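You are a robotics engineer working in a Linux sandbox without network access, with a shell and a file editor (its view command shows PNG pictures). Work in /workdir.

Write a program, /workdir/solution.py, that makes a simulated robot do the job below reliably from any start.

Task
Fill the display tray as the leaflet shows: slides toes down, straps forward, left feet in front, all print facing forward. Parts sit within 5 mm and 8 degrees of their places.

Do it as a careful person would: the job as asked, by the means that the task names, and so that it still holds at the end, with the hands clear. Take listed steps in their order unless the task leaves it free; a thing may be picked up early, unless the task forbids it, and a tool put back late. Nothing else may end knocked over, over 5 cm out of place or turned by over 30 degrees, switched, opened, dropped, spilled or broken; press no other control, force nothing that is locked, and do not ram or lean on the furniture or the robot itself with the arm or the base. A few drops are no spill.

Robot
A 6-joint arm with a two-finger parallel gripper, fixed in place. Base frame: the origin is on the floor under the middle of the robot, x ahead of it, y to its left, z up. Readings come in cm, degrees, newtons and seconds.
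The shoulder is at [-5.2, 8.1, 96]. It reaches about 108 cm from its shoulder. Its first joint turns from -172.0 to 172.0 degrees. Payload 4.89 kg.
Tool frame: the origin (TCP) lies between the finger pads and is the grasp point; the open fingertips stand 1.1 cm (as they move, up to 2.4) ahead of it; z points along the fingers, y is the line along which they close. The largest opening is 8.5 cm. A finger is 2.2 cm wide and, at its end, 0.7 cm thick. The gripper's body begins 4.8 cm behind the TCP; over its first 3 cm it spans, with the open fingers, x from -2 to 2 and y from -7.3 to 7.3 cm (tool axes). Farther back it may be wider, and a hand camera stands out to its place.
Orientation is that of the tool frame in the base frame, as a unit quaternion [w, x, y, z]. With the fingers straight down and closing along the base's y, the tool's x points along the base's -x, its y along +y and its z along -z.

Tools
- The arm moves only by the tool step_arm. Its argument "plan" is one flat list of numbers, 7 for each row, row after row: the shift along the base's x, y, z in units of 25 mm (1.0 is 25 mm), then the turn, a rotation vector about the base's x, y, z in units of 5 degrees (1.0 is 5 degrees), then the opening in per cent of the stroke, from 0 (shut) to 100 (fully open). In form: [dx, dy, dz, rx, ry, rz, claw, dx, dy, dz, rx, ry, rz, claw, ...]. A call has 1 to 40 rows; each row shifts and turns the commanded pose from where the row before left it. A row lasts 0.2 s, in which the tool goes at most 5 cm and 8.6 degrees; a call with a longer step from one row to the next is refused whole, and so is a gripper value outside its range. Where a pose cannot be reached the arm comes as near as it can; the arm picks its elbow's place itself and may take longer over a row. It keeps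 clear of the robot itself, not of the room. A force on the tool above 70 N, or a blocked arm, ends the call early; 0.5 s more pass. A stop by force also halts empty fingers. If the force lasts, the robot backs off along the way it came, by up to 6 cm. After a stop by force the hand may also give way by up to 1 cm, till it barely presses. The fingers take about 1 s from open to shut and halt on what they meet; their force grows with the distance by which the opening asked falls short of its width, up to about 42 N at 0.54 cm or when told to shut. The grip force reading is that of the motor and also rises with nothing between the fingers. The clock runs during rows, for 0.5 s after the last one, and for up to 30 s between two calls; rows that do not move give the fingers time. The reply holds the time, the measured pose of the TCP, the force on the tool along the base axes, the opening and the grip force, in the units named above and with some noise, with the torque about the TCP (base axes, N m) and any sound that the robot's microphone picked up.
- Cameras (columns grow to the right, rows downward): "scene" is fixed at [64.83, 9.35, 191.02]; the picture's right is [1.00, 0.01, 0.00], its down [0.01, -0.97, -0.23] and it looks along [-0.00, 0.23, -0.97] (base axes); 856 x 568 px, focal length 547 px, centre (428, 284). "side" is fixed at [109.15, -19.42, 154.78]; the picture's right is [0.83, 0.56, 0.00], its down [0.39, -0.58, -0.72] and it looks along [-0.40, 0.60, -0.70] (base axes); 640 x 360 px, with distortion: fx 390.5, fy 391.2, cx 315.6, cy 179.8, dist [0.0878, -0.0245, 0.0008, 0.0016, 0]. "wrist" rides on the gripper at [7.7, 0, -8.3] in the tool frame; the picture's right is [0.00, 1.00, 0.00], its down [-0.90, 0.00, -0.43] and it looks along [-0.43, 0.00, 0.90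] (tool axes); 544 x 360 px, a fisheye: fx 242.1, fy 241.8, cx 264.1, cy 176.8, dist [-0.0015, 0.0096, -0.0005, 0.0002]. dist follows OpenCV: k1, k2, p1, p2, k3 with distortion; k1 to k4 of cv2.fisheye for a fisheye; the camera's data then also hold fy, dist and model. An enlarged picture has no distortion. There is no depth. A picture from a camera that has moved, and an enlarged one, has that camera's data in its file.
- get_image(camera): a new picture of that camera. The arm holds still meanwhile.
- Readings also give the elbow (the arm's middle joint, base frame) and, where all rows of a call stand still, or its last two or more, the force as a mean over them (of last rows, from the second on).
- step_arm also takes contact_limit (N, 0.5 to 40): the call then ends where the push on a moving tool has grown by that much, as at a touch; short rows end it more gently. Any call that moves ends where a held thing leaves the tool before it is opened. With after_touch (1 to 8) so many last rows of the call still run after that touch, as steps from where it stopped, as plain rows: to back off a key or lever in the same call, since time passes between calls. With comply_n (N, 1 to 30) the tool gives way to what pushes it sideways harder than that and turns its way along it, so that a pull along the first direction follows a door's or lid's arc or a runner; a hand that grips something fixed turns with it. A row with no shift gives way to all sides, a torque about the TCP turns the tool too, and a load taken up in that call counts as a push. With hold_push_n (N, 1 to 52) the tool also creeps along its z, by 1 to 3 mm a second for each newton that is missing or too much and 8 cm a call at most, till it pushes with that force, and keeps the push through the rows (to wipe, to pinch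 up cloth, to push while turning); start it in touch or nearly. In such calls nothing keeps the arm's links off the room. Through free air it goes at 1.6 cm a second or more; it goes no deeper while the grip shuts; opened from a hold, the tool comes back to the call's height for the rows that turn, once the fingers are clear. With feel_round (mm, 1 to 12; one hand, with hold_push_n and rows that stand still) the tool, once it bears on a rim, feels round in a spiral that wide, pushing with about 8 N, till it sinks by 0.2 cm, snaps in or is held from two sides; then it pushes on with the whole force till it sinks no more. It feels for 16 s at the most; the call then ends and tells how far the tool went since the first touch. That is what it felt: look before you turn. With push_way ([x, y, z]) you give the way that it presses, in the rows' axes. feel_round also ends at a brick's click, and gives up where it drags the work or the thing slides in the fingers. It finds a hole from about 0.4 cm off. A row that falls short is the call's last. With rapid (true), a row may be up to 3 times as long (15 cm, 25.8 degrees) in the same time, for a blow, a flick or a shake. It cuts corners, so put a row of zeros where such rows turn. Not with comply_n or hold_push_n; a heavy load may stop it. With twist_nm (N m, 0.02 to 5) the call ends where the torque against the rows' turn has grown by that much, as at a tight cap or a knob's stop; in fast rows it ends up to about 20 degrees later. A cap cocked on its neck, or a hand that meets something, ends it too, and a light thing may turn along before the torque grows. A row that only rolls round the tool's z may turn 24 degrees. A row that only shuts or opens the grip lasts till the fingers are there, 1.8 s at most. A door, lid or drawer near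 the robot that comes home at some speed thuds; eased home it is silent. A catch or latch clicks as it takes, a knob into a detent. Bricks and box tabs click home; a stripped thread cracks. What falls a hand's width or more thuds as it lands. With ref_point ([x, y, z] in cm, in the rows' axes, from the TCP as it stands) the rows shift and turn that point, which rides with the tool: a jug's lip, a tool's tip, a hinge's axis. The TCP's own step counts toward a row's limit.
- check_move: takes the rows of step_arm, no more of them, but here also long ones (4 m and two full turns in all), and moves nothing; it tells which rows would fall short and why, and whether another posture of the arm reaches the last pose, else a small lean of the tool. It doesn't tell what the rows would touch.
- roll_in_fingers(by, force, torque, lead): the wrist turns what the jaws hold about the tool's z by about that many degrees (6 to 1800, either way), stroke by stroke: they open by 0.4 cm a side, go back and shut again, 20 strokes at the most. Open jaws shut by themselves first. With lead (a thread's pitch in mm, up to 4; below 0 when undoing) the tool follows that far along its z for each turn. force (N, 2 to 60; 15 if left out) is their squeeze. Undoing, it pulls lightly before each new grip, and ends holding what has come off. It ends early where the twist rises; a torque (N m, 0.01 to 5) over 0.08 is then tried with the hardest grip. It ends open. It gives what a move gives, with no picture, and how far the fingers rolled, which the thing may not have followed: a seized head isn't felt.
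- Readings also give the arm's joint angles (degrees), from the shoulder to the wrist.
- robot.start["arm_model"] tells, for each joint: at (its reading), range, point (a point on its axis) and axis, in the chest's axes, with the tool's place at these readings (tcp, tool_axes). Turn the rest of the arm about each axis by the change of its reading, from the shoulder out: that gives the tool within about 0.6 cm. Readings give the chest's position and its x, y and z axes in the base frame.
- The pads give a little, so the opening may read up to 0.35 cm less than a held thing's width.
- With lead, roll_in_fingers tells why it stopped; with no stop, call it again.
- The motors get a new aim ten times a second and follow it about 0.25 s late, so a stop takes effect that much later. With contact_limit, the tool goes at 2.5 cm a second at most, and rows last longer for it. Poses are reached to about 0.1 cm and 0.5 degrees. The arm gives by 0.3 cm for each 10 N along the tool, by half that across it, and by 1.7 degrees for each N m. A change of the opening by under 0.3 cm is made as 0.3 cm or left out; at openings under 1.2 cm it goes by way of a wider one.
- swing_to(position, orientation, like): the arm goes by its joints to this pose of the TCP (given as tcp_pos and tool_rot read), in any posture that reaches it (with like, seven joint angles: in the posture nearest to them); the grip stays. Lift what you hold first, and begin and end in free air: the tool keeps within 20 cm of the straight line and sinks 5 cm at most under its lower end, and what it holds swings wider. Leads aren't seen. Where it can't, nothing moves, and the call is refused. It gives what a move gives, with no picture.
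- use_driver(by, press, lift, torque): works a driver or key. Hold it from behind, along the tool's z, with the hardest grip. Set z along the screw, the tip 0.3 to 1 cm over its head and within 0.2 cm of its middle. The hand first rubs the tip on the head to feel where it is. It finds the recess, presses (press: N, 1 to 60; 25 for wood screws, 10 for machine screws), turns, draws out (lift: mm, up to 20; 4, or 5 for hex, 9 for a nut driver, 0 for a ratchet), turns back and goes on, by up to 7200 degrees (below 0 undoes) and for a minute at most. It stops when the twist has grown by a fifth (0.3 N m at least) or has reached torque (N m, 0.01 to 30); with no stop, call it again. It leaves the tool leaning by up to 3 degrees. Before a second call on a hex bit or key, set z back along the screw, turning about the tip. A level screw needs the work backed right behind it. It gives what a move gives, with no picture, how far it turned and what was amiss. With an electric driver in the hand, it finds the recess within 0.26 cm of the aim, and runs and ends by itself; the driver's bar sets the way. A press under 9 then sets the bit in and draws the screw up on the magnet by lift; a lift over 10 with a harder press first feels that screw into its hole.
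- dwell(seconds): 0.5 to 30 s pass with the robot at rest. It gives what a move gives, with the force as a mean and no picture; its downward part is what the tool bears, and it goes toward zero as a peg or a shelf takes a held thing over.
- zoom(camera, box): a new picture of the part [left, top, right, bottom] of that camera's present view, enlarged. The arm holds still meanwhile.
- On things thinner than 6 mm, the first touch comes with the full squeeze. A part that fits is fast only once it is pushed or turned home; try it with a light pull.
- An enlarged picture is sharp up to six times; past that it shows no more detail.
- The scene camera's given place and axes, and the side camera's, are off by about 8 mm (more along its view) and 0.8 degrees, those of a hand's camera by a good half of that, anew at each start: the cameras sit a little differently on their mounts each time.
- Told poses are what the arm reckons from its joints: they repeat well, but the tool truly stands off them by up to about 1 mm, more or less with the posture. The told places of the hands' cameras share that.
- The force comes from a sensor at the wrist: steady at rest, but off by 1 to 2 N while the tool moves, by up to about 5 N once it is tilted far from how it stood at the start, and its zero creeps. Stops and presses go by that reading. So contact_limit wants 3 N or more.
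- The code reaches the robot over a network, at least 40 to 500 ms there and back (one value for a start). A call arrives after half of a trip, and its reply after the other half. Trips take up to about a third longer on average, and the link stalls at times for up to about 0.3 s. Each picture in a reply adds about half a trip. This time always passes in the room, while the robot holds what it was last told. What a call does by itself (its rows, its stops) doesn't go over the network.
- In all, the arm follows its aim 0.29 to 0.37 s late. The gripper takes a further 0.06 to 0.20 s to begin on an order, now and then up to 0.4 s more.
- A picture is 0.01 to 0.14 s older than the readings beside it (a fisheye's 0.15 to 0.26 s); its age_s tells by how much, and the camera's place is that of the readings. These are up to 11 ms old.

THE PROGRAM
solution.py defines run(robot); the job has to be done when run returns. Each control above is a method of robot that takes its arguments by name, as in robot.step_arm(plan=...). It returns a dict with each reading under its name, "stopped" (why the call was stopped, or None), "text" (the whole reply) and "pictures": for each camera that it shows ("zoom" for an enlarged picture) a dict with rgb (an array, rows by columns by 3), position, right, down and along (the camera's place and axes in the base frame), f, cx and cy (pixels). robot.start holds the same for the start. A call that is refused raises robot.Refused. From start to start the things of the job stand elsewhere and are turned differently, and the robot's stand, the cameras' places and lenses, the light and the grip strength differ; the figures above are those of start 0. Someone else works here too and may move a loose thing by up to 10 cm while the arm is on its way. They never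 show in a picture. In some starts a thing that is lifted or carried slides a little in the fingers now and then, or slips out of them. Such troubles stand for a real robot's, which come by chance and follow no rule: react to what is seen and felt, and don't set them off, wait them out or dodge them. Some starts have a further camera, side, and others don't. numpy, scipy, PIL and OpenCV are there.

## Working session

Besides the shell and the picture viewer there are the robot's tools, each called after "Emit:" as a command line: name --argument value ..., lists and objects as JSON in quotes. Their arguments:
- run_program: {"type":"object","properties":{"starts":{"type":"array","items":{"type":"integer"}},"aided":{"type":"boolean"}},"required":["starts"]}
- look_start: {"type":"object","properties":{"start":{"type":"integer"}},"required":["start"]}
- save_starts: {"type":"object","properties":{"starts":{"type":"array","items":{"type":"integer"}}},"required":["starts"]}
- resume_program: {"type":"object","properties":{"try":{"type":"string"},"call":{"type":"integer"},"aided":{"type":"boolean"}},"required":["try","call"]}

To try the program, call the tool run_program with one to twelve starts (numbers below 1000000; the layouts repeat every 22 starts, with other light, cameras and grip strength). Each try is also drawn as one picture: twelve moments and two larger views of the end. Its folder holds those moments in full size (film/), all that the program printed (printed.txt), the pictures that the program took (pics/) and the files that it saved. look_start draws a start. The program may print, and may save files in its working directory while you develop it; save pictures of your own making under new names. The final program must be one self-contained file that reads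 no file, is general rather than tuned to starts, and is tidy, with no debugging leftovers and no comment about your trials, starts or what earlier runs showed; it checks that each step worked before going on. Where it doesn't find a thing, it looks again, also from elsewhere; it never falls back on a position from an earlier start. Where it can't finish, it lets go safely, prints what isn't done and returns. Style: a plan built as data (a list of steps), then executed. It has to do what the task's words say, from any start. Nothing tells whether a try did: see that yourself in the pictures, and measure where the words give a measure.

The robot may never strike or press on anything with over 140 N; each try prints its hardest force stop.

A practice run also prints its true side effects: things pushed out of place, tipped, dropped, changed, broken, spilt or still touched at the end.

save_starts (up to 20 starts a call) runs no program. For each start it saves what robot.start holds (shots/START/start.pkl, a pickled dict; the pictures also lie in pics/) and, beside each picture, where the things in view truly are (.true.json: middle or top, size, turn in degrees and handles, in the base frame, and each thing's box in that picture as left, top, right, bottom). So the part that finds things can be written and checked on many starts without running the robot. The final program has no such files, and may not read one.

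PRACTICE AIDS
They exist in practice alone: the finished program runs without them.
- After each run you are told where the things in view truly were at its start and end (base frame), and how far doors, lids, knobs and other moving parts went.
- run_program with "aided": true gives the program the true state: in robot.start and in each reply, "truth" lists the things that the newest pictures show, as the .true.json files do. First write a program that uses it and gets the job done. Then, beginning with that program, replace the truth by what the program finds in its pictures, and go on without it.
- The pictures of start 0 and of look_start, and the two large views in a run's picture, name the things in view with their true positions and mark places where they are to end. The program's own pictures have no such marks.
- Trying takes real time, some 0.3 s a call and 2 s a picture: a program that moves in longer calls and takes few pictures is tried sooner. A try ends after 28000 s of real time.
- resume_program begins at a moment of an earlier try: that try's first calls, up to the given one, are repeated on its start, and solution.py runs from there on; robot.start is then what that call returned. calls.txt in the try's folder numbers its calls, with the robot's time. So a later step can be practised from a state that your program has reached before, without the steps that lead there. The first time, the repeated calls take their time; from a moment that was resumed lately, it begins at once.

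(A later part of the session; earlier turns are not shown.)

```bash
cd /workdir; cat src/b_vision.py | sed -n 1,300p; cat dev/t_sits.py; cat dev/lastp.py
```

```text
# --------------------------------------------------------------------------------------- vision

# Limits of sqrt(red) - sqrt(green) and of sqrt(blue) - sqrt(green), with the wood as white balance.
COLOURS = {
    "blue": [(-9, -0.4, 0.6, 9)], "pink": [(1.3, 4.0, -0.6, 1.05)], "green": [(-9, -0.2, -9, -1.1)],
    "orange": [(2.15, 4.4, -9, -1.8), (0.6, 4.4, -9, -2.85)], "purple": [(0.25, 2.1, 1.05, 9)],
    "red": [(3.7, 12, -2.3, 1.0)], "wood": [(0.65, 2.35, -2.9, -0.95)], "grey": [(-0.45, 0.95, -1.2, 0.45)],
}
WOOD_TINT = np.array([0.27, 0.0, -0.40])         # log of red, green and blue over green


def wood_tint(pixels):
    """By how much the wood among these pixels is off its own tint, and its share of them."""
    logs = np.log(pixels.reshape(-1, 3) + 4)
    tint = logs - logs[:, [1]] - WOOD_TINT
    wood = tint[np.all(abs(tint) < (0.2, 1, 0.22), axis=1)]
    return np.float32(np.median(wood, axis=0) if len(wood) > 500 else np.zeros(3)), len(wood) / len(tint)


@dataclass
class Camera:
    """What is learnt about a camera: the error of its mount, and its white balance."""
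    error: np.ndarray = field(default_factory=lambda: np.zeros(6))
    gain: np.ndarray = field(default_factory=lambda: np.ones(3, np.float32))

    def balance(self, views):
        self.gain = np.exp(-wood_tint(np.vstack([view.rgb[::3, ::3].reshape(-1, 3) for view in views]))[0])


class View:
    """An undistorted picture with its camera's pose. A picture from the hand also has the tool's."""

    def __init__(self, picture, camera, tool=None, gap=None):
        self.rgb = cv2.GaussianBlur(picture["rgb"].astype(np.float32), (0, 0), 0.7)
        self.focal, self.centre = picture["f"], np.array([picture["cx"], picture["cy"]]) - 0.5
        axes = Rotation.from_matrix(np.array([picture[k] for k in ("right", "down", "along")]).T).as_matrix()
        self.told = frame(picture["position"] if tool is None else apply(tool, CAMERA), axes)
        self.camera, self.tool, self._channels = camera, tool, {}
        self.free = np.ones(self.rgb.shape[:2], np.uint8)
        if tool is not None:
            self._mask_hand(gap)

    @property
    def pose(self):
        return self.told @ nudge(self.camera.error)

    def pixels(self, local):
        """Where points, given in the camera's frame, lie in the picture."""
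        return self.focal * local[..., :2] / np.maximum(local[..., 2:], 0.5) + self.centre

    def _mask_hand(self, gap):
        tip, pad = fingertip(gap), gap / 2
        finger = [corners((-1.1, pad, tip - 3.8), (1.1, pad + 0.9, tip)),
                  np.vstack([corners((-1.4, pad + 0.2, tip - 3.2), (1.4, pad + 1.7, tip - 3.2)),
                             corners((-2, min(pad, 1), -6), (2, 6.6, -6))])]
        for part in finger + [part * (1, -1, 1) for part in finger] + [corners((-3, -4.5, -8), (3, 4.5, -4.4))]:
            shape = self.pixels(apply(inv(self.pose) @ self.tool, part))
            cv2.fillConvexPoly(self.free, cv2.convexHull(np.round(shape).astype(np.int32)), 0)

    @cached_property
    def gain(self):
        """The camera's white balance, or the picture's own where a warm lamp makes the wood look orange."""
        tint, share = wood_tint(self.rgb[::4, ::4] * self.camera.gain)
        return self.camera.gain * np.exp(-tint if share > 0.35 and tint[2] < -0.04 else np.float32(0))

    def channel(self, name):
        """A picture of one quality: how well a colour is met, brightness, thin bright lines or all hues."""
        if name not in self._channels:
            root = np.sqrt(self.rgb * self.gain)
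            red, green, blue = np.moveaxis(root, 2, 0)
            if name in COLOURS:
                a, b = red - green, blue - green
                inside = [np.min([a - a0, a1 - a, b - b0, b1 - b], axis=0) for a0, a1, b0, b1 in COLOURS[name]]
                image = np.clip(0.5 + np.max(inside, axis=0) / 0.7, 0, 1)
            elif name == "bright":
                image = root.mean(2) / 1.5
            elif name == "rim":
                image = np.maximum(blue - 0.7 * red, 1.5) / 1.2
            elif name == "line":
                size = 2 * int(0.5 * self.focal / (at(self.pose)[2] - TABLE - 8)) + 3
                hill = cv2.morphologyEx(self.channel("bright"), cv2.MORPH_TOPHAT, np.ones((size, size)))
                image = np.tanh(2.5 * hill) * self.channel("wood")
            elif name == "plain":
                lines = self.line_distances.min(0)
                image = self.channel("wood") * np.clip(lines / 6, 0, 1)
            else:
                image = np.dstack([root.mean(2) / 1.5, (red - green) / 1.5, (blue - green) / 1.5])
            self._channels[name] = np.ascontiguousarray(image, np.float32)
        return self._channels[name]

    @cached_property
    def line_distances(self):
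        """For each of eight directions, the pixels' distance from the nearest straight edge that runs that way."""
        bright, _, blue = np.moveaxis(self.channel("hues"), 2, 0)
        finder = cv2.createLineSegmentDetector(cv2.LSD_REFINE_NONE, 0.7, 0.6, 1.1)
        found = [finder.detect(np.clip(image, 0, 255).astype(np.uint8))[0] for image in (24 * bright, 150 + 50 * blue)]
        sheets = np.ones((8, *bright.shape), np.uint8)
        for start, end in (line.reshape(2, 2) for lines in found if lines is not None for line in lines):
            if norm(end - start) > 12:
                for k in (-0.5, 0.5):
                    cv2.line(sheets[round(bearing(end - start) / 22.5 + k) % 8], *np.int32(np.round([start, end])), 0)
        return np.array([cv2.distanceTransform(sheet, cv2.DIST_L2, 3) for sheet in sheets])

    def flattened(self, image, plane, half, step):
        """The image laid onto a plane, as a square map round the plane's origin, with rows along y."""
        local = inv(self.pose) @ plane @ shift(-half * step, -half * step)
        lens = np.array([[self.focal, 0, self.centre[0]], [0, self.focal, self.centre[1]], [0, 0, 1]])
        mapping = lens @ np.c_[local[:3, :2] * step, at(local)]
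        size = 2 * half + 1
        flat = cv2.warpPerspective(image, mapping, (size, size), flags=cv2.INTER_LINEAR | cv2.WARP_INVERSE_MAP)
        return flat * (np.add.outer(np.arange(size) * mapping[2, 1], np.arange(size) * mapping[2, 0]) > -mapping[2, 2])


def plan_view(views, name, plane, half, step):
    """The mean of the views' channel on a plane, and how many of them show each spot."""
    total = sum(view.flattened(view.channel(name) * view.free, plane, half, step) for view in views)
    count = sum(view.flattened(view.free.astype(np.float32), plane, half, step) for view in views)
    return total / np.maximum(count, 1), count


def scan(views, pattern, centre, radius, yaws, step, count=1):
    """The best (score, pose) on the table for a pattern of level patches.

    A patch is (channel, height, x0, x1, y0, y1, weight), and adds its weighted mean to the score.
    """
    inner = int(radius / step)
    half = inner + int(max(np.hypot(max(map(abs, p[2:4])), max(map(abs, p[4:6]))) for p in pattern) / step) + 2
    maps = {key: plan_view(views, key[0], shift(centre[0], centre[1], TABLE + key[1]), half, step)[0]
            for key in {patch[:2] for patch in pattern}}
    found = []
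    for yaw in yaws:
        spin = cv2.getRotationMatrix2D((half, half), float(yaw), 1)
        sums = {key: cv2.integral(cv2.warpAffine(image, spin, image.shape), sdepth=cv2.CV_32F)
                for key, image in maps.items()}
        score = np.zeros((2 * inner + 1,) * 2, np.float32)
        for patch in pattern:
            x0, x1, y0, y1 = (half - inner + round(v / step) + k for v, k in zip(patch[2:6], (0, 1, 0, 1)))
            a, b, c, d = (sums[patch[:2]][y:y + len(score), x:x + len(score)] for y in (y0, y1) for x in (x0, x1))
            score += (d - b - c + a) * (patch[6] / ((x1 - x0) * (y1 - y0)))
        for _ in range(count):
            _, best, _, spot = cv2.minMaxLoc(score)
            offset = (np.array(spot) - inner) * step
            found.append((best, shift(centre[0], centre[1], TABLE) @ turn(Z, yaw) @ shift(*offset)))
            cv2.circle(score, spot, int(3 / step), -9, -1)
    kept = []
    for best, pose in sorted(found, key=lambda item: -item[0]):
        if all(norm(at(pose) - at(other)) > 3 for _, other in kept):
            kept.append((best, pose))
    return kept[:count]


def edge(start, end, out, step=0.4):
    """Marks along a straight edge: rows of a point, the edge's way and the way out of the thing."""
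    start, end = np.array(start, float), np.array(end, float)
    count = max(2, round(norm(end - start) / step))
    points = start + (np.arange(count)[:, None] + 0.5) / count * (end - start)
    return np.c_[points, np.tile(np.r_[unit(end - start), out], (count, 1))]


def strip(start, end, across, width=0.3, step=0.4):
    """Marks along both sides of a narrow face."""
    return np.vstack([edge(start + side * across * width / 2, end + side * across * width / 2, side * across, step)
                      for side in (-1, 1)])


def outline(parts, eye, step=0.3):
    """Marks along the outline of a union of convex parts, as seen from eye."""
    ahead = unit(np.vstack(parts).mean(0) - eye)
    first = unit(np.cross(ahead, np.eye(3)[np.argmin(abs(ahead))]))
    axes = np.c_[first, np.cross(ahead, first), ahead]

    def flat(points):
        local = (points - eye) @ axes
        return local[:, :2] / np.maximum(local[:, 2:], 0.5)

    rings = [part[cv2.convexHull(flat(part).astype(np.float32), returnPoints=False)[:, 0]] for part in parts]
    marks = []
    for ring in rings:
        sides = np.roll(ring, -1, 0) - ring
        ends = np.cumsum(norm(np.cross(sides, unit(ring - eye)), axis=1))
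        starts, along = np.r_[0, ends[:-1]], np.arange(step / 2, ends[-1], step)
        k = np.searchsorted(ends, along)
        points = ring[k] + sides[k] * ((along - starts[k]) / (ends[k] - starts[k]))[:, None]
        out = unit(np.cross(sides[k], points - eye))
        probes, clear = flat(points + 0.05 * out), np.ones(len(k), bool)
        for other in rings:
            shape = flat(other)
            way, offset = np.roll(shape, -1, 0) - shape, probes[:, None] - shape
            clear &= np.any(way[:, 0] * offset[..., 1] - way[:, 1] * offset[..., 0] < 0, axis=1)
        marks.append(np.c_[points, unit(sides[k]), out][clear])
    return np.vstack(marks)


def free_share(eye, points, boxes):
    """How far along the way from eye to each point the first box is met; 1 where none is."""
    share = np.ones(len(points))
    for pose, low, high in boxes:
        start, end = apply(inv(pose), eye), apply(inv(pose), points)
        times = (np.array([low, high])[:, None] - start) / (end - start + 1e-9)
        enter, leave = np.maximum(times.min(0).max(1), 0), times.max(0).min(1)
        share = np.where(enter < leave, np.minimum(share, enter), share)
    return share


def unhidden(cues, boxes):
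    """The cues without the marks that lie behind boxes, which are given in the same frame."""
    return lambda eye: [(name, marks[free_share(eye, marks[:, :3], boxes) == 1]) for name, marks in cues(eye)]


def find_edges(view, name, local, marks, reach):
    """Look across each mark for a drop of the channel (for "hues": any change) within reach.

    Returns, for the marks in sight, their points, the edges' pixels, the normals, the pixels per cm
    and whether an edge was found.
    """
    points = apply(local, marks[:, :3])
    spot = view.pixels(points)
    way = unit(view.pixels(points + 0.02 * marks[:, 3:6] @ local[:3, :3].T) - spot)
    normal = way[:, ::-1] * (-1, 1)
    outer = view.pixels(points + 0.02 * marks[:, 6:9] @ local[:3, :3].T) - spot
    normal *= np.where(np.sum(outer * normal, axis=1, keepdims=True) < 0, -1, 1)
    shown = (points[:, 2] > 3) & (map_coordinates(view.free, spot[:, ::-1].T, order=0) > 0)
    points, spot, way, normal = points[shown], spot[shown], way[shown], normal[shown]
    scale = view.focal / points[:, 2]
    if not len(points):
        return marks[shown, :3], spot, normal, scale, scale > 0
    ticks = np.arange(-12, 13)
    pitch = np.maximum(reach * scale, 2.5) / 9
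    lines = (spot[:, None] + (pitch[:, None] * ticks)[..., None] * normal[:, None]).astype(np.float32)
    profile = sum(cv2.remap(view.channel(name), lines + np.float32(k * way[:, None]), None, cv2.INTER_LINEAR,
                            borderMode=cv2.BORDER_REPLICATE) for k in (-2, -1, 0, 1, 2)) / 5
    drop = profile[:, :-4] - profile[:, 4:]
    drop = norm(drop, axis=2) if drop.ndim == 3 else drop
    peak = (drop[:, 1:-1] >= drop[:, :-2]) & (drop[:, 1:-1] > drop[:, 2:])
    k = np.argmax(np.sqrt(np.maximum(drop[:, 1:-1], 0)) * peak * np.exp(-0.5 * (ticks[3:-3] / 8) ** 2), axis=1)
    before, top, after = (drop[np.arange(len(k)), k + j] for j in range(3))
    offset = ticks[3:-3][k] + np.clip(0.5 * (before - after) / np.minimum(before - 2 * top + after, -1e-6), -1, 1)
    found = peak[np.arange(len(k)), k] & (top > 0.1)
    return marks[shown, :3], spot + (offset * pitch)[:, None] * normal, normal, scale, found


def adjust(views, cues, placing, spread, reaches):
    """Vary numbers, from 0 and within their spread, till a model's edges lie on those in the views.

    placing(numbers, view) gives the model's pose in the camera's frame, and cues(eye) its pairs of
    channel and marks. Returns the numbers, and the share of the marks that then lie on an edge.
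    """
    spread = np.array(spread, float)
    numbers, loose = np.zeros(len(spread)), np.flatnonzero(spread)
    for reach in reaches:
        groups = []
        for view in views:
            local = placing(numbers, view)
            rows = [find_edges(view, name, local, marks, reach) for name, marks in cues(at(inv(local)))]
            groups.append([np.concatenate(column) for column in zip(*rows)])
        scale, found = (np.concatenate([group[k] for group in groups]) for k in (3, 4))

        def misses(values):
            return np.concatenate([np.sum((view.pixels(apply(placing(values, view), points)) - edges) * normal, axis=1)
                                   for view, (points, edges, normal, _, _) in zip(views, groups)])

        miss = misses(numbers)
        slope = np.array([(misses(numbers + 1e-3 * np.eye(len(spread))[k]) - miss) / 1e-3 for k in loose]).T
        width, change = np.maximum(0.45 * reach * scale, 1.0), np.zeros(len(loose))
        for _ in range(4):
            weight = found / (1 + ((miss + slope @ change) / width) ** 2) ** 2 / (2 * width) ** 2
            stiffness = slope.T @ (slope * weight[:, None]) + np.diag(spread[loose] ** -2)
            change = -np.linalg.solve(stiffness, slope.T @ (weight * miss) + numbers[loose] / spread[loose] ** 2)
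        numbers[loose] += change
    close = found & (abs(miss + slope @ change) < np.maximum(0.08 * scale, 1.0))
    return numbers, close.sum() / max(len(close), 30)


def fit(views, cues, pose, spread, reaches=(0.8, 0.5, 0.3, 0.2, 0.12, 0.12), held=False):
    """Refine the pose of a thing, in the room or (held) in the tool's frame. Also gives the share that fits."""
    start = {view: inv(view.pose) @ (view.tool @ pose if held else pose) for view in views}
    numbers, share = adjust(views, cues, lambda values, view: start[view] @ nudge(values), spread, reaches)
    return pose @ nudge(numbers), share


def belied(views, cues, pose):
    """Whether many of the marks are in sight, and yet few of them have an edge near."""
    found = np.hstack([find_edges(view, name, inv(view.pose) @ pose, marks, 0.1)[-1]
                       for view in views for name, marks in cues(at(inv(pose) @ view.pose))])
    return len(found) > 40 and found.mean() < 0.35


def share_of(result):
    return result[1]


@dataclass
class Appearance:
    """What a thing looks like, however it lies.

    A patch is a channel and the points that have it. A coloured thing has patches on it and, as others,
    patches beside it. A card has patches on its front, others on its back, and marks along its edges.
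    """
import re,glob,numpy as np
C=dict(pink=-10.2,green=-3.4,orange=3.4,purple=10.2); rows=[]
for f in sorted(glob.glob('/workdir/runs/0[567]*_start*/log.txt')):
    if int(f.split('/')[-2][:3])<55: continue
    for l in open(f):
        m=re.search(r'sits \S+ (\w+) (left|right) slide (\w+) err \[(.*?)\] true \[(.*?)\]',l)
        if m:
            e=np.array(m[4].split(),float); t=np.array(m[5].split(),float)
            rows.append((f.split('/')[-2],m[1],m[2],m[3],e,t[0]-C[m[1]],t[1]-(2.46 if m[2]=='right' else -3.11)))
print(len(rows))
E=np.array([r[4] for r in rows]); tx=np.array([r[5] for r in rows]); ty=np.array([r[6] for r in rows])
ok=(abs(tx)<1.2)&(abs(ty)<1.2)
for foot in('left','right'):
    k=ok&np.array([r[2]==foot for r in rows])
    A=np.c_[E[k],np.ones(k.sum())]; c=np.linalg.lstsq(A,tx[k],rcond=None)[0]
    print(foot,k.sum(),'true x mean/sd',tx[k].mean().round(3),tx[k].std().round(3),'coef',c.round(3),'res',(A@c-tx[k]).std().round(3),'ty',ty[k].mean().round(2),ty[k].std().round(2))
for r in sorted(rows,key=lambda r:-np.hypot(r[5],r[6]))[:25]: print(r[0],r[1],r[2],r[3],r[4],round(r[5],2),round(r[6],2))
# usage: lastp.py RUN START cols size i j k ... : zoom pictures of a clean run by index (negative from the end)
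import glob,sys,cv2,numpy as np
sys.path.insert(0,'/workdir/dev')
from mont import mont
d=f'/workdir/runs/{int(sys.argv[1]):03d}_start{sys.argv[2]}'; s=int(sys.argv[4])
fs=sorted(glob.glob(d+'/pics/*_zoom.png'),key=lambda f:int(f.split('/')[-1].split('_')[0]))
Zs=[l.split()[0] for l in open(d+'/calls.txt') if 'zoom' in l]; fs=fs[len(fs)-len(Zs):]
out=[]
for a in sys.argv[5:]:
    k=Zs.index(a[1:]) if a[0]=='c' else int(a)
    im=cv2.resize(cv2.imread(fs[k])[::-1,::-1].copy(),(s,s),interpolation=cv2.INTER_AREA); cv2.putText(im,f'{k} c{Zs[k]}',(5,20),0,0.6,(0,255,255),2); out.append(im)
mont(out,'/workdir/v/a.png',int(sys.argv[3]))
```

```bash
cd /workdir; ls runs/073_start302 | head -20; tail -30 runs/073_start302/calls.txt | cut -c1-160; cat runs/073_start302/printed.txt | tail; python3 dev/lastp.py 73 302 3 640 -6 -5 -4 -3 -2 -1; sed -n 1,142p src/d_cell.py
```

```text
calls.txt
film
film.png
pics
printed.txt
solution.py
668 1499.6 s step_arm
669 1499.7 s zoom
670 1502.8 s step_arm
671 1504.2 s step_arm
672 1506.0 s step_arm
673 1507.7 s step_arm
674 1511.3 s step_arm
675 1511.5 s zoom
676 1511.7 s zoom
677 1513.3 s step_arm
678 1514.7 s step_arm
679 1516.1 s step_arm
680 1517.5 s step_arm
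681 1520.9 s step_arm
682 1522.3 s step_arm
683 1524.3 s step_arm
684 1529.1 s step_arm
685 1529.2 s zoom
686 1536.3 s step_arm
687 1536.4 s zoom
688 1541.5 s step_arm
689 1541.6 s zoom
690 1544.5 s step_arm
691 1544.7 s zoom
692 1550.8 s step_arm
693 1550.9 s zoom
694 1557.1 s step_arm
695 1557.2 s zoom
696 1562.5 s step_arm
697 1562.7 s zoom
The tray is filled.


# ------------------------------------------------------------------------------ moving and looking

TABLE_BOX = (shift(z=TABLE), np.array([-200, -200, -9]), np.array([200, 200, 0]))


def dip(tool, *gaps):
    """How far the arm has to rise for the hand, at these openings, to stay clear of the table."""
    balls = np.vstack([np.r_[hand_balls(gap), np.c_[fingertips(gap), np.zeros(8)]] for gap in gaps])
    return max(0, 0.15 - clearance(tool, balls, [TABLE_BOX]))


class Thing:
    """Boxes that the arm keeps off. A thing stands on the table, or rides on another or on the arm."""

    def __init__(self, cell, *bounds):
        self.cell, self.bounds = cell, np.array(bounds, float)
        self.base = self.local = None
        cell.things.append(self)

    @property
    def pose(self):
        return self.local if self.base is None else self.base.pose @ self.local

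    def locate(self, pose, base=None):
        self.base, self.local = base, pose if base is None else inv(base.pose) @ pose

    def boxes(self, seen_from=np.eye(4)):
        return [(inv(seen_from) @ self.pose, *box) for box in self.bounds]

    def points(self, step):
        return np.vstack([grid(*(span(a, b, step) for a, b in zip(*box))) for box in self.bounds])

    def height_at(self, pose):
        """How high over the table its lowest point is at this pose."""
        return apply(pose, self.points(99))[:, 2].min() - TABLE


class Cell:
    """The arm, its cameras and what is known to stand round it."""

    def __init__(self, robot):
        self.robot, self.arm = robot, Arm(robot)
        self.wrist, self.overhead = Camera(), Camera()
        self.things = []

    @property
    def held(self):
        return next((thing for thing in self.things if thing.base is self.arm), None)

    def obstacles(self, *but, seen_from=np.eye(4)):
        but = (self.held, *but)
        return [box for thing in self.things if thing.local is not None and thing not in but
                for box in thing.boxes(seen_from)]

    def balls(self, gap):
        """Balls that cover the hand and what it holds."""
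        if not self.held:
            return hand_balls(gap)
        points = apply(self.held.local, self.held.points(3.0))
        return np.vstack([hand_balls(self.arm.width), np.c_[points, np.full(len(points), 0.3)]])

    def room(self, tool, gap, *but):
        """How far the empty hand and the arm are, at this pose, from all but the given things."""
        return clearance(tool, hand_balls(gap), self.obstacles(*but)) if reachable(tool) else -99

    def travel(self, goal, gap=STROKE):
        """Go to a pose over whatever stands in between, carrying things low. An empty hand opens to gap on the way."""
        arm = self.arm
        arm.gap = arm.gap if self.held else gap
        floor = 0 if norm(at(goal) - at(arm.pose)) < 12 else 4.5 if self.held else 13.5
        balls = self.balls(max(gap, min(arm.width, STROKE)))
        boxes = self.obstacles() + [(shift(z=TABLE + floor), *TABLE_BOX[1:])]

        def raised(pose, lift):
            return drawn_in(shift(z=lift) @ pose) if lift else pose

        def least_lift(pose):
            return next((lift for lift in span(0, 40, 1) if clearance(raised(pose, lift), balls, boxes) > 2.4), 20)

        stations = [arm.pose] + sweep_round(arm.pose, goal)
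        lifts = maximum_filter1d([least_lift(pose) for pose in stations], 7)
        up, down = ([raised(stations[k], lift) for lift in span(0, lifts[k], 3.5)[:-1]] for k in (0, -1))
        self.go((up + [raised(*pair) for pair in zip(stations, lifts)] + down[::-1])[1:])

    def go(self, poses):
        if not self.arm.follow(poses):
            raise Trouble(f"the arm did not get through ({self.arm.stopped})")

    def rise(self, height, step=2.0):
        self.go([drawn_in(pose, 0.4) for pose in straight(self.arm.pose, shift(z=height) @ self.arm.pose, step)])

    def lower(self, *goals, limit=5.0, step=0.5):
        """Go down through the poses, or till the hand meets something. Returns the height that is left."""
        legs = zip((self.arm.pose, *goals), goals)
        self.arm.follow([pose for leg in legs for pose in straight(*leg, step)], touch=limit)
        return at(self.arm.pose)[2] - at(goals[-1])[2]

    def snap(self, target, radius):
        """A picture from the hand of a point's surroundings."""
        local = apply(inv(self.arm.pose @ shift(*CAMERA) @ turn(Y, -CAMERA_TILT) @ turn(Z, 90)), target)
        lens = self.robot.start["pictures"]["wrist"]
        size = np.array(lens["rgb"].shape[1::-1])
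        half = np.clip(lens["f"] * np.arctan(radius / norm(local)), 45, size[1] / 2 - 1)
        spot = (lens["cx"], lens["cy"]) + lens["f"] * np.arctan2(norm(local[:2]), local[2]) * unit(local[:2])
        spot = np.clip(spot, half, size - half)
        reply = self.robot.zoom(camera="wrist", box=[float(v) for v in (*(spot - half), *(spot + half))])
        return View(reply["pictures"]["zoom"], self.wrist, self.arm.pose, self.arm.width)

    def look(self, target, azimuth, pitch, distance, radius, roll=0.0):
        """Point the hand's camera at a target along an azimuth, pitch away from straight down."""
        place = target + distance * apply(turn(Z, azimuth) @ turn(Y, -pitch), Z)
        for _ in range(60):
            ahead, back = unit(target - place), -heading(azimuth + roll)
            back = unit(back - ahead * (back @ ahead))
            tool = frame(place, np.c_[back, np.cross(ahead, back), ahead]) @ turn(Y, 13) @ shift(*-CAMERA)
            if solve_arm(tool)[1] < 1:
                place = place - outward(place)
            elif solve_arm(tool)[0][1] < JOINT_RANGE[1, 0]:
                place = place + 2 * outward(place)
            elif not reachable(tool):
                azimuth += 10 if solve_arm(tool)[0][5] > 0 else -10
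                place = place + outward(place)
            elif clearance(tool, self.balls(STROKE), self.obstacles()) < 3:
                place = place + 1.5 * Z
            else:
                self.travel(tool)
                return self.snap(target, radius)
        raise Trouble("there is no place to look from")

    def look_down(self, target, distance, radius):
        return self.look(target, bearing(outward(target)), 8, distance, radius)

    def look_about(self, target, azimuths, pitch, distance, radius):
        """Views of a point from above and from several sides."""
        return [self.look(target, bearing(outward(target)) + azimuth, pitch if azimuth else 5, distance, radius)
                for azimuth in azimuths]

    def look_overhead(self):
        rows, columns = self.robot.start["pictures"]["scene"]["rgb"].shape[:2]
        return View(self.robot.zoom(camera="scene", box=[0, 0, columns, rows])["pictures"]["zoom"], self.overhead)
```

View /workdir/v/a.png

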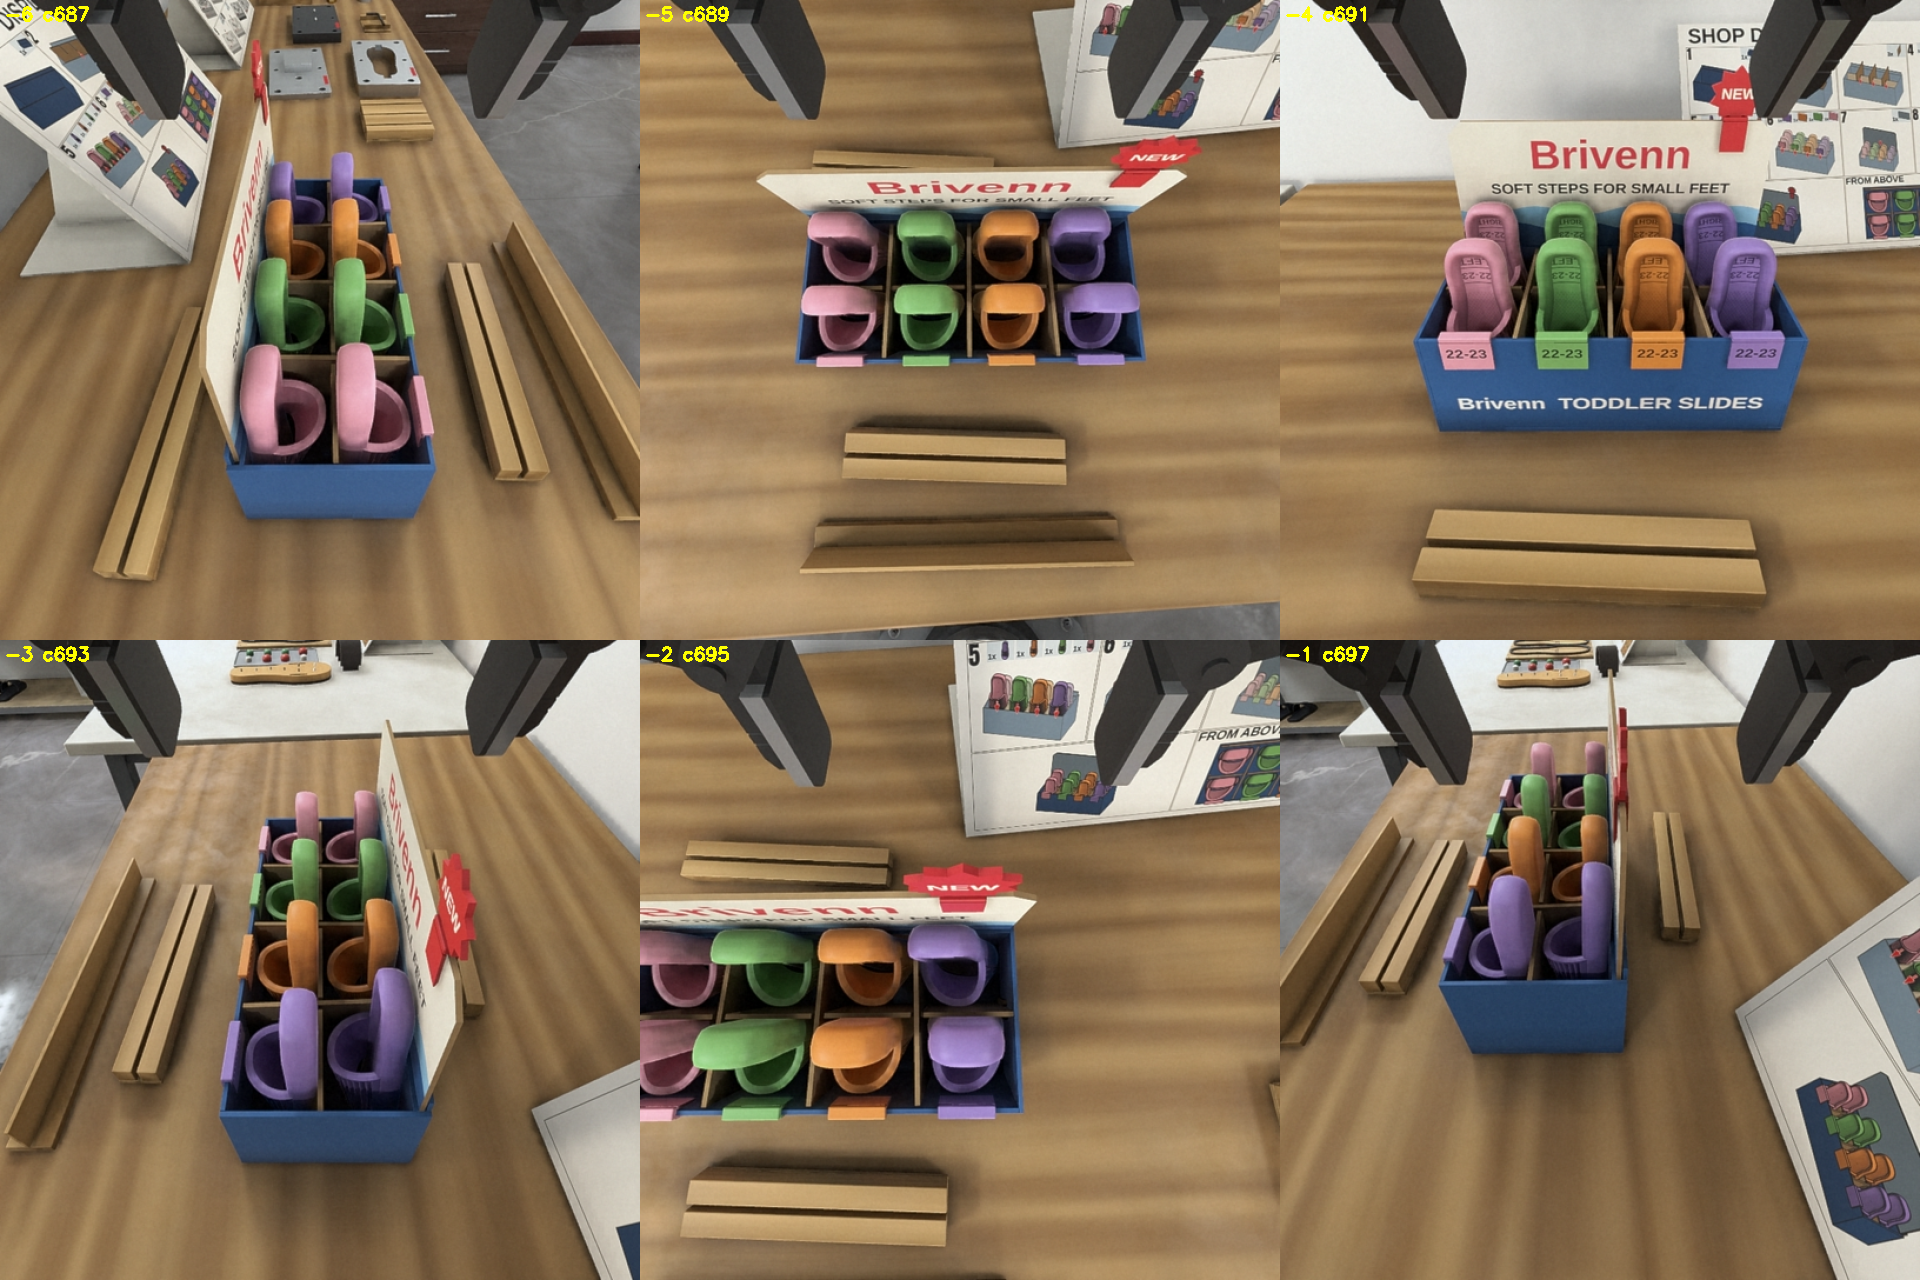

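```bash
cd /workdir; cat dev/t_track.py; cat dev/jb.py; cat dev/wrap.py; sed -n 1,120p src/c_things.py
```

```text
# silent errors of Tray.track when the tray has shifted a little
exec(open('/workdir/dev/jb.py').read())
import time
def cases(run,st,whos=('track<align',)):
    d=f'/workdir/runs/{run:03d}_start{st}'; D,view=load(run,st)
    states=sorted(int(f[-8:-4]) for f in glob.glob(d+'/state_*'))
    F=[f for f in D['fits'] if f['who'] in whos]; G={}
    for f in F: G.setdefault((f['n'],tuple(f['views'])),[]).append(f)
    for (n,ks),fs in G.items():
        best=max(fs[1:],key=lambda f:f['share'])
        if best['share']<0.3: continue
        S=pickle.load(open(f'{d}/state_{max(s for s in states if s<=n):04d}.pkl','rb')); j=Job(FakeRobot())
        for t,(b,l),fl in zip(j.things,S['things'],S['flags']): t.base=None if b is None else j.arm if b==-1 else j.things[b]; t.local=l; t.__dict__.update(fl)
        vs=[view(k) for k in ks]; j.arm.pose=vs[-1].tool
        yield j,vs,best['pose'],fs[0]['part'],n
def test(trackers,runs,offs):
    R={k:{} for k in trackers}; T={k:0 for k in trackers}
    for run,st in runs:
        for j,vs,ref,part,n in cases(run,st):
            kind=part.split()[-1]
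            for off in offs:
                for k,tr in trackers.items():
                    j.tray.locate(ref@nudge([off[0],off[1],0,0,0,off[2]])); t0=time.process_time(); ok=tr(j.tray,*vs); T[k]+=time.process_time()-t0
                    e=inv(ref)@j.tray.pose; bad=abs(at(e)[:2]).max()>0.2 or abs(rotation_vector(e)[2])>1.2
                    res='lost' if not ok else 'WRONG' if bad else 'ok'
                    R[k].setdefault((kind,off),[]).append(res)
                    if off==(0,0,0) and res!='ok': print(k,run,st,n,part,res,at(e)[:2].round(2),flush=True)
    for k in trackers:
        print('==',k,round(T[k],1))
        for kind in sorted({a for a,_ in R[k]}):
            print(f'{kind:8s}',' '.join(f"{R[k][kind,o].count('ok')}/{R[k][kind,o].count('lost')}/{R[k][kind,o].count('WRONG')}".rjust(9) for o in offs))
OFFS=[(0,0,0),(.4,0,0),(-.7,0,0),(1.1,0,0),(-1.6,.1,0),(3,0,0),(0,.5,0),(0,-.9,0),(.6,.6,1),(-1,1.5,-2),(6.8,0,0)]
if __name__=='__main__':
    print(OFFS); test({'now':Tray.track},[(69,204),(69,238)],OFFS)
exec(open('/workdir/dev/rv.py').read().split("if __name__")[0])
class FakeRobot:
    start=dict(tool_rot=[0,0,1,0],tcp_pos=[19,41,108],width=8.5,wrist_force=[0,0,0],stopped=None)
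def job_at(run,st,n=None):
    d=f'/workdir/runs/{run:03d}_start{st}'
    f=f'{d}/state_{n:04d}.pkl' if n else sorted(glob.glob(d+'/state_*'))[0]
    S=pickle.load(open(f,'rb')); j=Job(FakeRobot()); D,view=load(run,st)
    for t,(b,l),fl in zip(j.things,S['things'],S['flags']): t.base=None if b is None else j.arm if b==-1 else j.things[b]; t.local=l; t.__dict__.update(fl)
    j.overview=[view(k) for k in S['overview']]; j.D,j.view=D,view
    return j


# ---- development logging
import pickle as _pk, sys as _sys, time as _tm, traceback as _tb
np.set_printoptions(suppress=True,linewidth=220,precision=2)
_LOG=open('log.txt','w'); _ST=dict(n=0,views=[],truth={},job=None,clock=0,fits=[],rel=None,sits=[])
def _p(*a): print(f"[{_ST['n']} {_ST['clock']:.0f}s]",*a,file=_LOG,flush=True)
def _d(a,b): d=inv(b)@a; return np.r_[at(d),rotation_vector(d)].round(2)
def _who(k=2):
    f=_sys._getframe(k); out=[]
    while f and len(out)<2:
        if f.f_code.co_name not in ('g','fit','scan','<genexpr>','<listcomp>','_tinit','<lambda>','_vinit'): out.append(f.f_code.co_name)
        f=f.f_back
    return '<'.join(out)
def _truth(T):
    j=_ST['job']; H=j and j.held
    for t in T or []:
        v=np.r_[t['centre'],t['yaw'],t['tilt']]; nm=t['name']
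        if H and norm(v[:3]-apply(H.pose,H.bounds.mean((0,1))))<2.5 and ((H.colour or 'divider') in nm):
            if _ST['rel'] is None or _ST['rel'][0] is not H: _ST['rel']=(H,None)
            rel=np.r_[apply(inv(j.arm.pose),v[:3]),v[4]-np.degrees(np.arccos(np.clip(H.pose[2,2],-1,1)))]
            if _ST['rel'][1] is not None and (norm(rel[:3]-_ST['rel'][1][:3])>.22): _p('   SLIP',H.name,_ST['rel'][1],rel)
            _ST['rel']=(H,rel); _p('   held',nm[:12],'centre err',apply(inv(H.pose),v[:3])-(H.bounds.max((0,1))+H.bounds.min((0,1)))/2,'tilt err',round(rel[3]))
            _ST['truth'].pop(nm,None); continue
        if 'short' in nm: continue
        o=_ST['truth'].get(nm)
        ch=o is not None and (norm(v[:3]-o[:3])>.25 or abs(v[3:]-o[3:]).max()>2)
        if ch: _p('   MOVED' if norm(v[:3]-o[:3])>1.5 else '   truth',nm[:14],v,'from',o)
        if o is None or ch: _ST['truth'][nm]=v
    if not H: _ST['rel']=None
class _Robot:
    def __init__(s,r): s._r=r; s.start=r.start; s.Refused=r.Refused
    def __getattr__(s,n):
        def f(**k):
            r=getattr(s._r,n)(**k); _ST['n']+=1; _ST['clock']=r.get('clock',_ST['clock'])
            if r.get('stopped'): _p('   STOP',r['stopped'][11:15],'touch' if 'changed by as' in r['stopped'] else r['stopped'][15:80],r.get('wrist_force'),'w',r['width'])
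            if n=='step_arm' and not r.get('stopped') and ('short' in r['text'] or 'reach' in r['text']): _p('   SHORT',r['text'][:400].replace('\n',' '))
            if 'leant' in r['text']: _p('   LEANT',[l for l in r['text'].split('\n') if 'leant' in l])
            if n=='zoom': _ST['tr']=r.get('truth'); _truth(r.get('truth'))
            return r
        return f
_vi=View.__init__
def _vinit(s,picture,camera,tool=None,gap=None):
    _vi(s,picture,camera,tool,gap); s.k=len(_ST['views'])
    _ST['views'].append(dict(n=_ST['n'],pic={k:v for k,v in picture.items() if k!='rgb'},tool=tool,gap=gap,truth=_ST.get('tr'),who=_who(3),tray=None if _ST['job'] is None else _ST['job'].tray.pose))
View.__init__=_vinit
_fit=fit
def fit(views,cues,pose,spread,*a,**k):
    r=_fit(views,cues,pose,spread,*a,**k); _p('  fit',_who(),[v.k for v in views],_d(r[0],pose),round(r[1],2))
    _ST['fits'].append(dict(who=_who(),n=_ST['n'],part=_ST.get('part'),share=r[1],views=[v.k for v in views],start=pose,pose=r[0],held=k.get('held',False),marks=[cues(at(inv(inv(v.pose)@(v.tool@r[0] if k.get('held') else r[0])))) for v in views])); return r
_scan=scan
def scan(*a,**k):
    r=_scan(*a,**k); _p('  scan',_who(),a[1][0][0],[(round(s,2),at(p)[:2].round(1).tolist(),round(yaw_of(p))) for s,p in r]); return r
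def _trace(cls,name,show):
    f=getattr(cls,name)
    def g(s,*a,**k):
        r=f(s,*a,**k); t=show(s,a,r)
        if t!='': _p(' ',name,_who(),t)
        return r
    g.__name__=name; setattr(cls,name,g)
_trace(Cell,'lower',lambda s,a,r:f'left {r:.2f} off {_d(s.arm.pose,a[-1])} F {s.arm.force} w {s.arm.width}')
_trace(Arm,'grip',lambda s,a,r:f'{a[0]:.1f} -> {r}')
_trace(Slide,'choose_hold',lambda s,a,r:f'heel {HEEL_HOLDS.index(r[0])}' if r[1] is None else f'carry {CARRY_HOLDS.index(r[0])} room {s.room(r[0],s.pose):.1f} to {_d(r[1],s.cell.tray.pose)[[0,1,5]]}')
def _sat(s,a,r):
    T=[t for t in _ST.get('tr') or [] if norm(np.array(t['centre'])-apply(s.pose,(s.bounds.max((0,1))+s.bounds.min((0,1)))/2))<1.5 and (s.colour or 'divider') in t['name']]
    c=apply(inv(s.cell.tray.pose),np.array(T[0]['centre'])) if T else None
    return f"{s.name} {r} err {_d(s.pose,s.target)} true {c} {T and (round(T[0]['yaw']-yaw_of(s.cell.tray.pose)),T[0]['tilt'])}"
_trace(Part,'sits',_sat)
_ji=Job.__init__
def _jinit(s,robot): _ji(s,robot); _ST['job']=s
Job.__init__=_jinit
_ti=Trouble.__init__
def _tinit(s,*a): _ti(s,*a); _p('TROUBLE',a,_who())
Trouble.__init__=_tinit
def _save():
    j=_ST['job']; ix=lambda b: None if b is None else -1 if b is j.arm else j.things.index(b)
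    _pk.dump(dict(things=[(ix(t.base),t.local) for t in j.things],flags=[{k:getattr(t,k) for k in ('astray','done','home','ready') if hasattr(t,k)} for t in j.things],cam=(j.wrist.error,j.wrist.gain),overview=[v.k for v in j.overview],gap=j.arm.gap),open(f'state_{_ST["n"]:04d}.pkl','wb'))
_ip=Part.advance
def _ipart(part):
    if _ST.get('part')!=part.name: _p('STEP',part.name); _ST['part']=part.name
    _save(); return _ip(part)
Part.advance=_ipart
def _terr(s):
    c=apply(s.pose,s.middle); key=s.name.replace(' slide','-foot').replace(' clip',' size').split()[-2:]
    T=[t for v in _ST['views'][-4:] for t in v['truth'] or [] if all(k in t['name'] for k in key)]
    t=min(T,key=lambda t:norm(t['centre']-c)) if T else None
    return f"at {apply(inv(s.tray.pose),c).round(1)} tilt {np.degrees(np.arccos(np.clip(s.pose[2,2],-1,1))):.0f} true {t and t['tilt']} err {t and apply(inv(s.pose),t['centre'])-s.middle}"
_trace(Part,'hunt',lambda s,a,r:_terr(s))
_trace(Part,'best_hold',lambda s,a,r:f"cost {r[0].cost:.2f} gap {r[0].gap:.1f} tip {at(r[0].pose@shift(z=2.4)).round(1)} way {r[0].pose[:3,2].round(2)} world {r[1][:3,2].round(2)} room {s.cell.room(r[1],r[0].gap,s):.1f}")
_trace(Part,'seize_seated',lambda s,a,r:'mend'); _trace(Slide,'push_back',lambda s,a,r:'mend')
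_trace(Part,'rest',lambda s,a,r:f"{apply(inv(s.tray.pose),at(r)).round(1)} z {r[:3,2].round(2)}")
_trace(Arm,'load',lambda s,a,r:f'{r:.2f} w {s.width}')
_trace(Card,'held_side',lambda s,a,r:r)
_trace(Card,'sight_standing',lambda s,a,r:f'{r:.2f} true {[apply(inv(a[0]),np.array(t["centre"]))[:2].round(2) for t in _ST["tr"] or [] if "divider" in t["name"] and norm(t["centre"][:2]-at(a[0])[:2])<4]}')
_trace(Part,'judge',lambda s,a,r:f"{s.name} {s.done} {_d(r[0],s.target)} {r[1]:.2f}" if 'review' in _who(3) else '')
_fo=Arm.follow
def _follow(s,poses,touch=None):
    j=_ST['job']
    if j and len(poses) and j.unknown.pose is None:
        gap=s.width if s.gap==0 else min(s.gap,s.width); b=hand_balls(min(gap,8.5)); worst=(9,None)
        for t in j.things:
            if t.local is None or t is j.held or t is j.busy_with or norm(at(t.pose)-at(poses[-1]))>70: continue
            c=min(clearance(p,b,t.boxes()) for p in poses[::-2])
            if c<worst[0]: worst=(c,getattr(t,'name',type(t).__name__))
        if worst[0]<-0.15:
            f=_sys._getframe(1); w=[]
            while f and len(w)<4:
                if f.f_code.co_name!='g': w.append(f.f_code.co_name)
                f=f.f_back
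            _p('   NEAR',f'{worst[0]:.2f}',worst[1],'|',_ST.get('part'),'<'.join(w))
    return _fo(s,poses,touch)
Arm.follow=_follow
_run=run
def run(robot):
    t0=_tm.process_time()
    try: _run(_Robot(robot))
    except Exception: _p(_tb.format_exc()); print(_tb.format_exc()[-160:])
    _T=_ST.get('tr') or []
    _P=[tpose for t in _T if 'tray' in t['name'] for tpose in [shift(*t['centre'][:2],TABLE)@turn(Z,t['yaw'])]]
    if _P:
        _E=[(t['name'].replace('-foot toddler slide','')[:12],*(apply(inv(_P[0]),t['centre'])[:2]-(COLUMNS[t['name'].split()[0]],2.46 if 'right' in t['name'] else -3.11)).round(2).tolist(),t['tilt']) for t in _T if 'slide' in t['name']]
        _p('FINAL',' '.join(f'{x:+.1f}{y:+.1f}/{k}' for n,x,y,k in _E))
    _p('END cpu',round(_tm.process_time()-t0),'rss',__import__('resource').getrusage(0).ru_maxrss//1000); j=_ST['job']
    _pk.dump(dict(views=_ST['views'],fits=_ST['fits'],cam=(j.wrist.error,j.wrist.gain,j.overhead.error,j.overhead.gain),things=[(getattr(t,'name',None),t.pose) for t in j.things]),open('dev.pkl','wb'))


# --------------------------------------------------------------------------------------- things

TABLE = 74.0
ON_TABLE = (3, 3, 0, 0, 0, 15)                   # spread of a pose that only slides and turns

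# The tray's origin lies on the table under its middle, with x to the right and y to the rear.
TRAY_X, TRAY_Y, WALL, RIM, BACK_RIM, FLOOR = 13.75, 6.1, 0.3, 10.1, 11.3, 0.4
TRAY_PARTS = [corners((-TRAY_X, -TRAY_Y, 0), (TRAY_X, TRAY_Y, RIM)),
              corners((WALL - TRAY_X, TRAY_Y - WALL, 0), (TRAY_X - WALL, TRAY_Y, BACK_RIM))]
TRAY_WALLS = [((-TRAY_X, -TRAY_Y, 0), (TRAY_X, TRAY_Y, FLOOR))]
TRAY_WALLS += [((-TRAY_X, y, 0), (TRAY_X, y + WALL, z))
               for y, z in ((-TRAY_Y, RIM), (5.1, RIM), (TRAY_Y - WALL, BACK_RIM))]
TRAY_WALLS += [((x, -TRAY_Y, 0), (x + WALL, TRAY_Y, RIM)) for x in (-TRAY_X, TRAY_X - WALL)]
TRAY_ENDS = np.vstack([strip(np.array([x, -5.6, RIM]), np.array([x, 4.9, RIM]), X, step=0.25) for x in (-13.6, 13.6)])
TRAY_RIM = np.vstack([strip(np.array([-13, y, z]), np.array([13, y, z]), Y)
                      for y, z in ((-5.95, RIM), (5.25, RIM), (5.95, BACK_RIM))] + [TRAY_ENDS])
TRAY_PATTERN = [("blue", z, -13.5, 13.5, -5.9, 5.9, 0.3) for z in (1, RIM)]
TRAY_PATTERN += [("blue", z, -13.5, 13.5, -6.1, -5.8, 0.15) for z in (1, RIM - 0.5)]
TRAY_PATTERN += [("blue", RIM, *side, 0.1) for side in ((-13.7, -13.4, -6, 6), (13.4, 13.7, -6, 6))]
TRAY_PATTERN += [("blue", BACK_RIM - 0.3, -13.5, 13.5, 5.7, 6.0, 0.1)]
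TRAY_PATTERN += [("blue", z, *side, -0.1) for z in (1, RIM) for side in
                 ((-15.5, -14.2, -6, 6), (14.2, 15.5, -6, 6), (-13, 13, -8, -6.6), (-13, 13, 7.2, 8.5))]


def tray_outline(eye):
    return [("blue", outline(TRAY_PARTS, eye, 0.5))]


def tray_rim(eye):
    return [("rim", TRAY_RIM)]


def tray_ends(eye):
    return [("rim", TRAY_ENDS)]


# A slide's origin lies under its middle, with y toward the toe. Rows of a right sole: y, left and right side.
SOLE = np.array([(-7.43, -0.4, 0.4), (-7.2, -1.1, 1.05), (-6.9, -1.55, 1.5), (-6.5, -1.85, 1.8), (-6, -2.05, 2.0),
                 (-5, -2.2, 2.17), (-3, -2.2, 2.2), (-1.3, -2.33, 2.33), (0, -2.55, 2.5), (2, -2.9, 2.78),
                 (3.5, -2.97, 2.8), (5, -2.9, 2.6), (6, -2.62, 2.22), (6.5, -2.35, 1.9), (7, -1.85, 1.4),
                 (7.28, -1.35, 0.9), (7.45, -0.65, 0.25)])


def slide_parts(foot):
    """The heel, the forefoot and the strap as convex parts."""
    rim = np.vstack([SOLE[:, [2, 0]], SOLE[::-1, [1, 0]]])
    inward = unit(np.roll(rim, -1, 0) - np.roll(rim, 1, 0))[:, ::-1] * (-1, 1)
    spring = 0.055 * np.maximum(rim[:, 1] - 4.3, 0) ** 2
    rings = np.array([np.c_[rim + inset * inward, z + spring] for z, inset in
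                      ((0.05, 0.6), (0.45, 0.22), (0.9, 0.02), (1.35, 0), (1.7, 0.13), (1.95, 0.4))])
    arc = np.radians(np.arange(0, 181, 15))
    rise = np.sin(arc) ** 0.8
    strap = np.vstack([np.c_[x + half * np.cos(arc), y + lean * rise, 1.6 + (top - 1.6) * rise]
                       for x, half, y, lean, top in ((0, 2.38, -1.3, 0.45, 4.72), (-0.08, 2.78, 4.1, -0.35, 3.55))])
    parts = [rings[:, rim[:, 1] <= -3].reshape(-1, 3), rings[:, abs(rim[:, 1] + 2) < 1.1].reshape(-1, 3),
             rings[:, rim[:, 1] > -2].reshape(-1, 3), strap]
    return [part * (1 if foot == "right" else -1, 1, 1) for part in parts]


SLIDE_PARTS = {foot: slide_parts(foot) for foot in ("left", "right")}


def slide_pattern(colour):
    inside = [(-1.8, 1.8, -7, -1.5, 0.45), (-2.4, 2.4, -1.5, 6.5, 0.55)]
    outside = [(-3.6, -2.8, -7, -2), (2.8, 3.6, -7, -2), (-4.4, -3.6, 0, 7), (3.6, 4.4, 0, 7), (-2, 2, -9, -8),
               (-2, 2, 8, 9)]
    return [(colour, 1.7, *patch) for patch in inside] + [(colour, 1.7, *patch, -0.12) for patch in outside]


def slide_cues(channel, foot):
    return lambda eye: [(channel, outline(SLIDE_PARTS[foot], eye))]


def slide_appearance(colour, foot):
    rim = np.vstack([SOLE[[0, 3, 5, 7, 9, 11, 13, 16]][:, [side, 0]] for side in (1, 2)])
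    rim = np.c_[rim, np.zeros(len(rim))] * (1 if foot == "right" else -1, 1, 1)
    inside = [0.95 * rim + 0.5 * Z, 0.95 * rim + 1.6 * Z, SLIDE_PARTS[foot][3][2::2] - 0.15 * Z]
    beside = [rim * (1.4, 1.15, 1) + Z, grid([0], [-6, -3, 6.5], [-2, 5]), grid([-3, 3], [1], [-1.5, 5.5])]
    return Appearance([(colour, np.vstack(inside))], [(colour, np.vstack(beside))])


def read_foot(view, pose):
    """How well the print on a slide's heel matches the better of the two words, and that word."""
    def sharpened(image):
        return image - cv2.GaussianBlur(image, (0, 0), 4)

    heel = sharpened(view.flattened(view.channel("bright"), pose @ shift(0, -5.8, 1.4), 50, 0.04)[::-1])
    matches = []
    for foot, size in (("left", (56, 16)), ("right", (57, 13))):
        word = np.zeros((120, 500), np.uint8)
        cv2.putText(word, foot.upper(), (20, 100), cv2.FONT_HERSHEY_SIMPLEX, 3, 255, 11)
        x, y, w, h = cv2.boundingRect(word)
        word = cv2.resize(word[y:y + h, x:x + w].astype(np.float32), size, interpolation=cv2.INTER_AREA)
        word = -cv2.GaussianBlur(np.pad(word, ((1, 1), (0, 0))), (0, 0), 0.8)[:, 7:-7]
        matches.append((cv2.matchTemplate(heel[32:70, 18:83], sharpened(word), cv2.TM_CCOEFF_NORMED).max(), foot))
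    return max(matches)


# Cards, clips and the star stand upright: the origin is the middle of the top edge, x runs along it
# and the print faces -y.
LONG, SHORT, HEADER = 13.4, 5.4, 13.3            # half lengths
DIVIDER_HEIGHT, HEADER_HEIGHT, HOLDER_HEIGHT, STAND = 9.5, 16.55, 2.4, 0.5
CARD_WEIGHT = 0.0012                             # N for each square cm
COLUMN, RACK_PITCH, DIVIDER_Y = 6.8, 3.5, -0.35
LONG_SLOTS, SHORT_SLOTS = [(x, -0.6, -4.7) for x in (-COLUMN, 0, COLUMN)], [(0, -4.8, -8.9)]


def card_ring(half, height, cut):
    """The corners of a card, in order. Those at the top are cut off."""
    side = np.array([(half - cut, 0, 0), (half, 0, -cut), (half, 0, -height)])
    return np.vstack([side, side[::-1] * (-1, 1, 1)])


def card_appearance(ring, slots, front=None):
    """Slots are rows of x and the heights of their two ends."""
    half, _, bottom = ring[2]
    marks = [edge(a, b, Y, 2.2 + half / 12) for a, b in zip(ring, np.roll(ring, -1, 0)) if norm(b - a) > 1]
    marks += [edge((x, 0, a), (x, 0, b), Y, 1.5) for x, a, b in slots]
```

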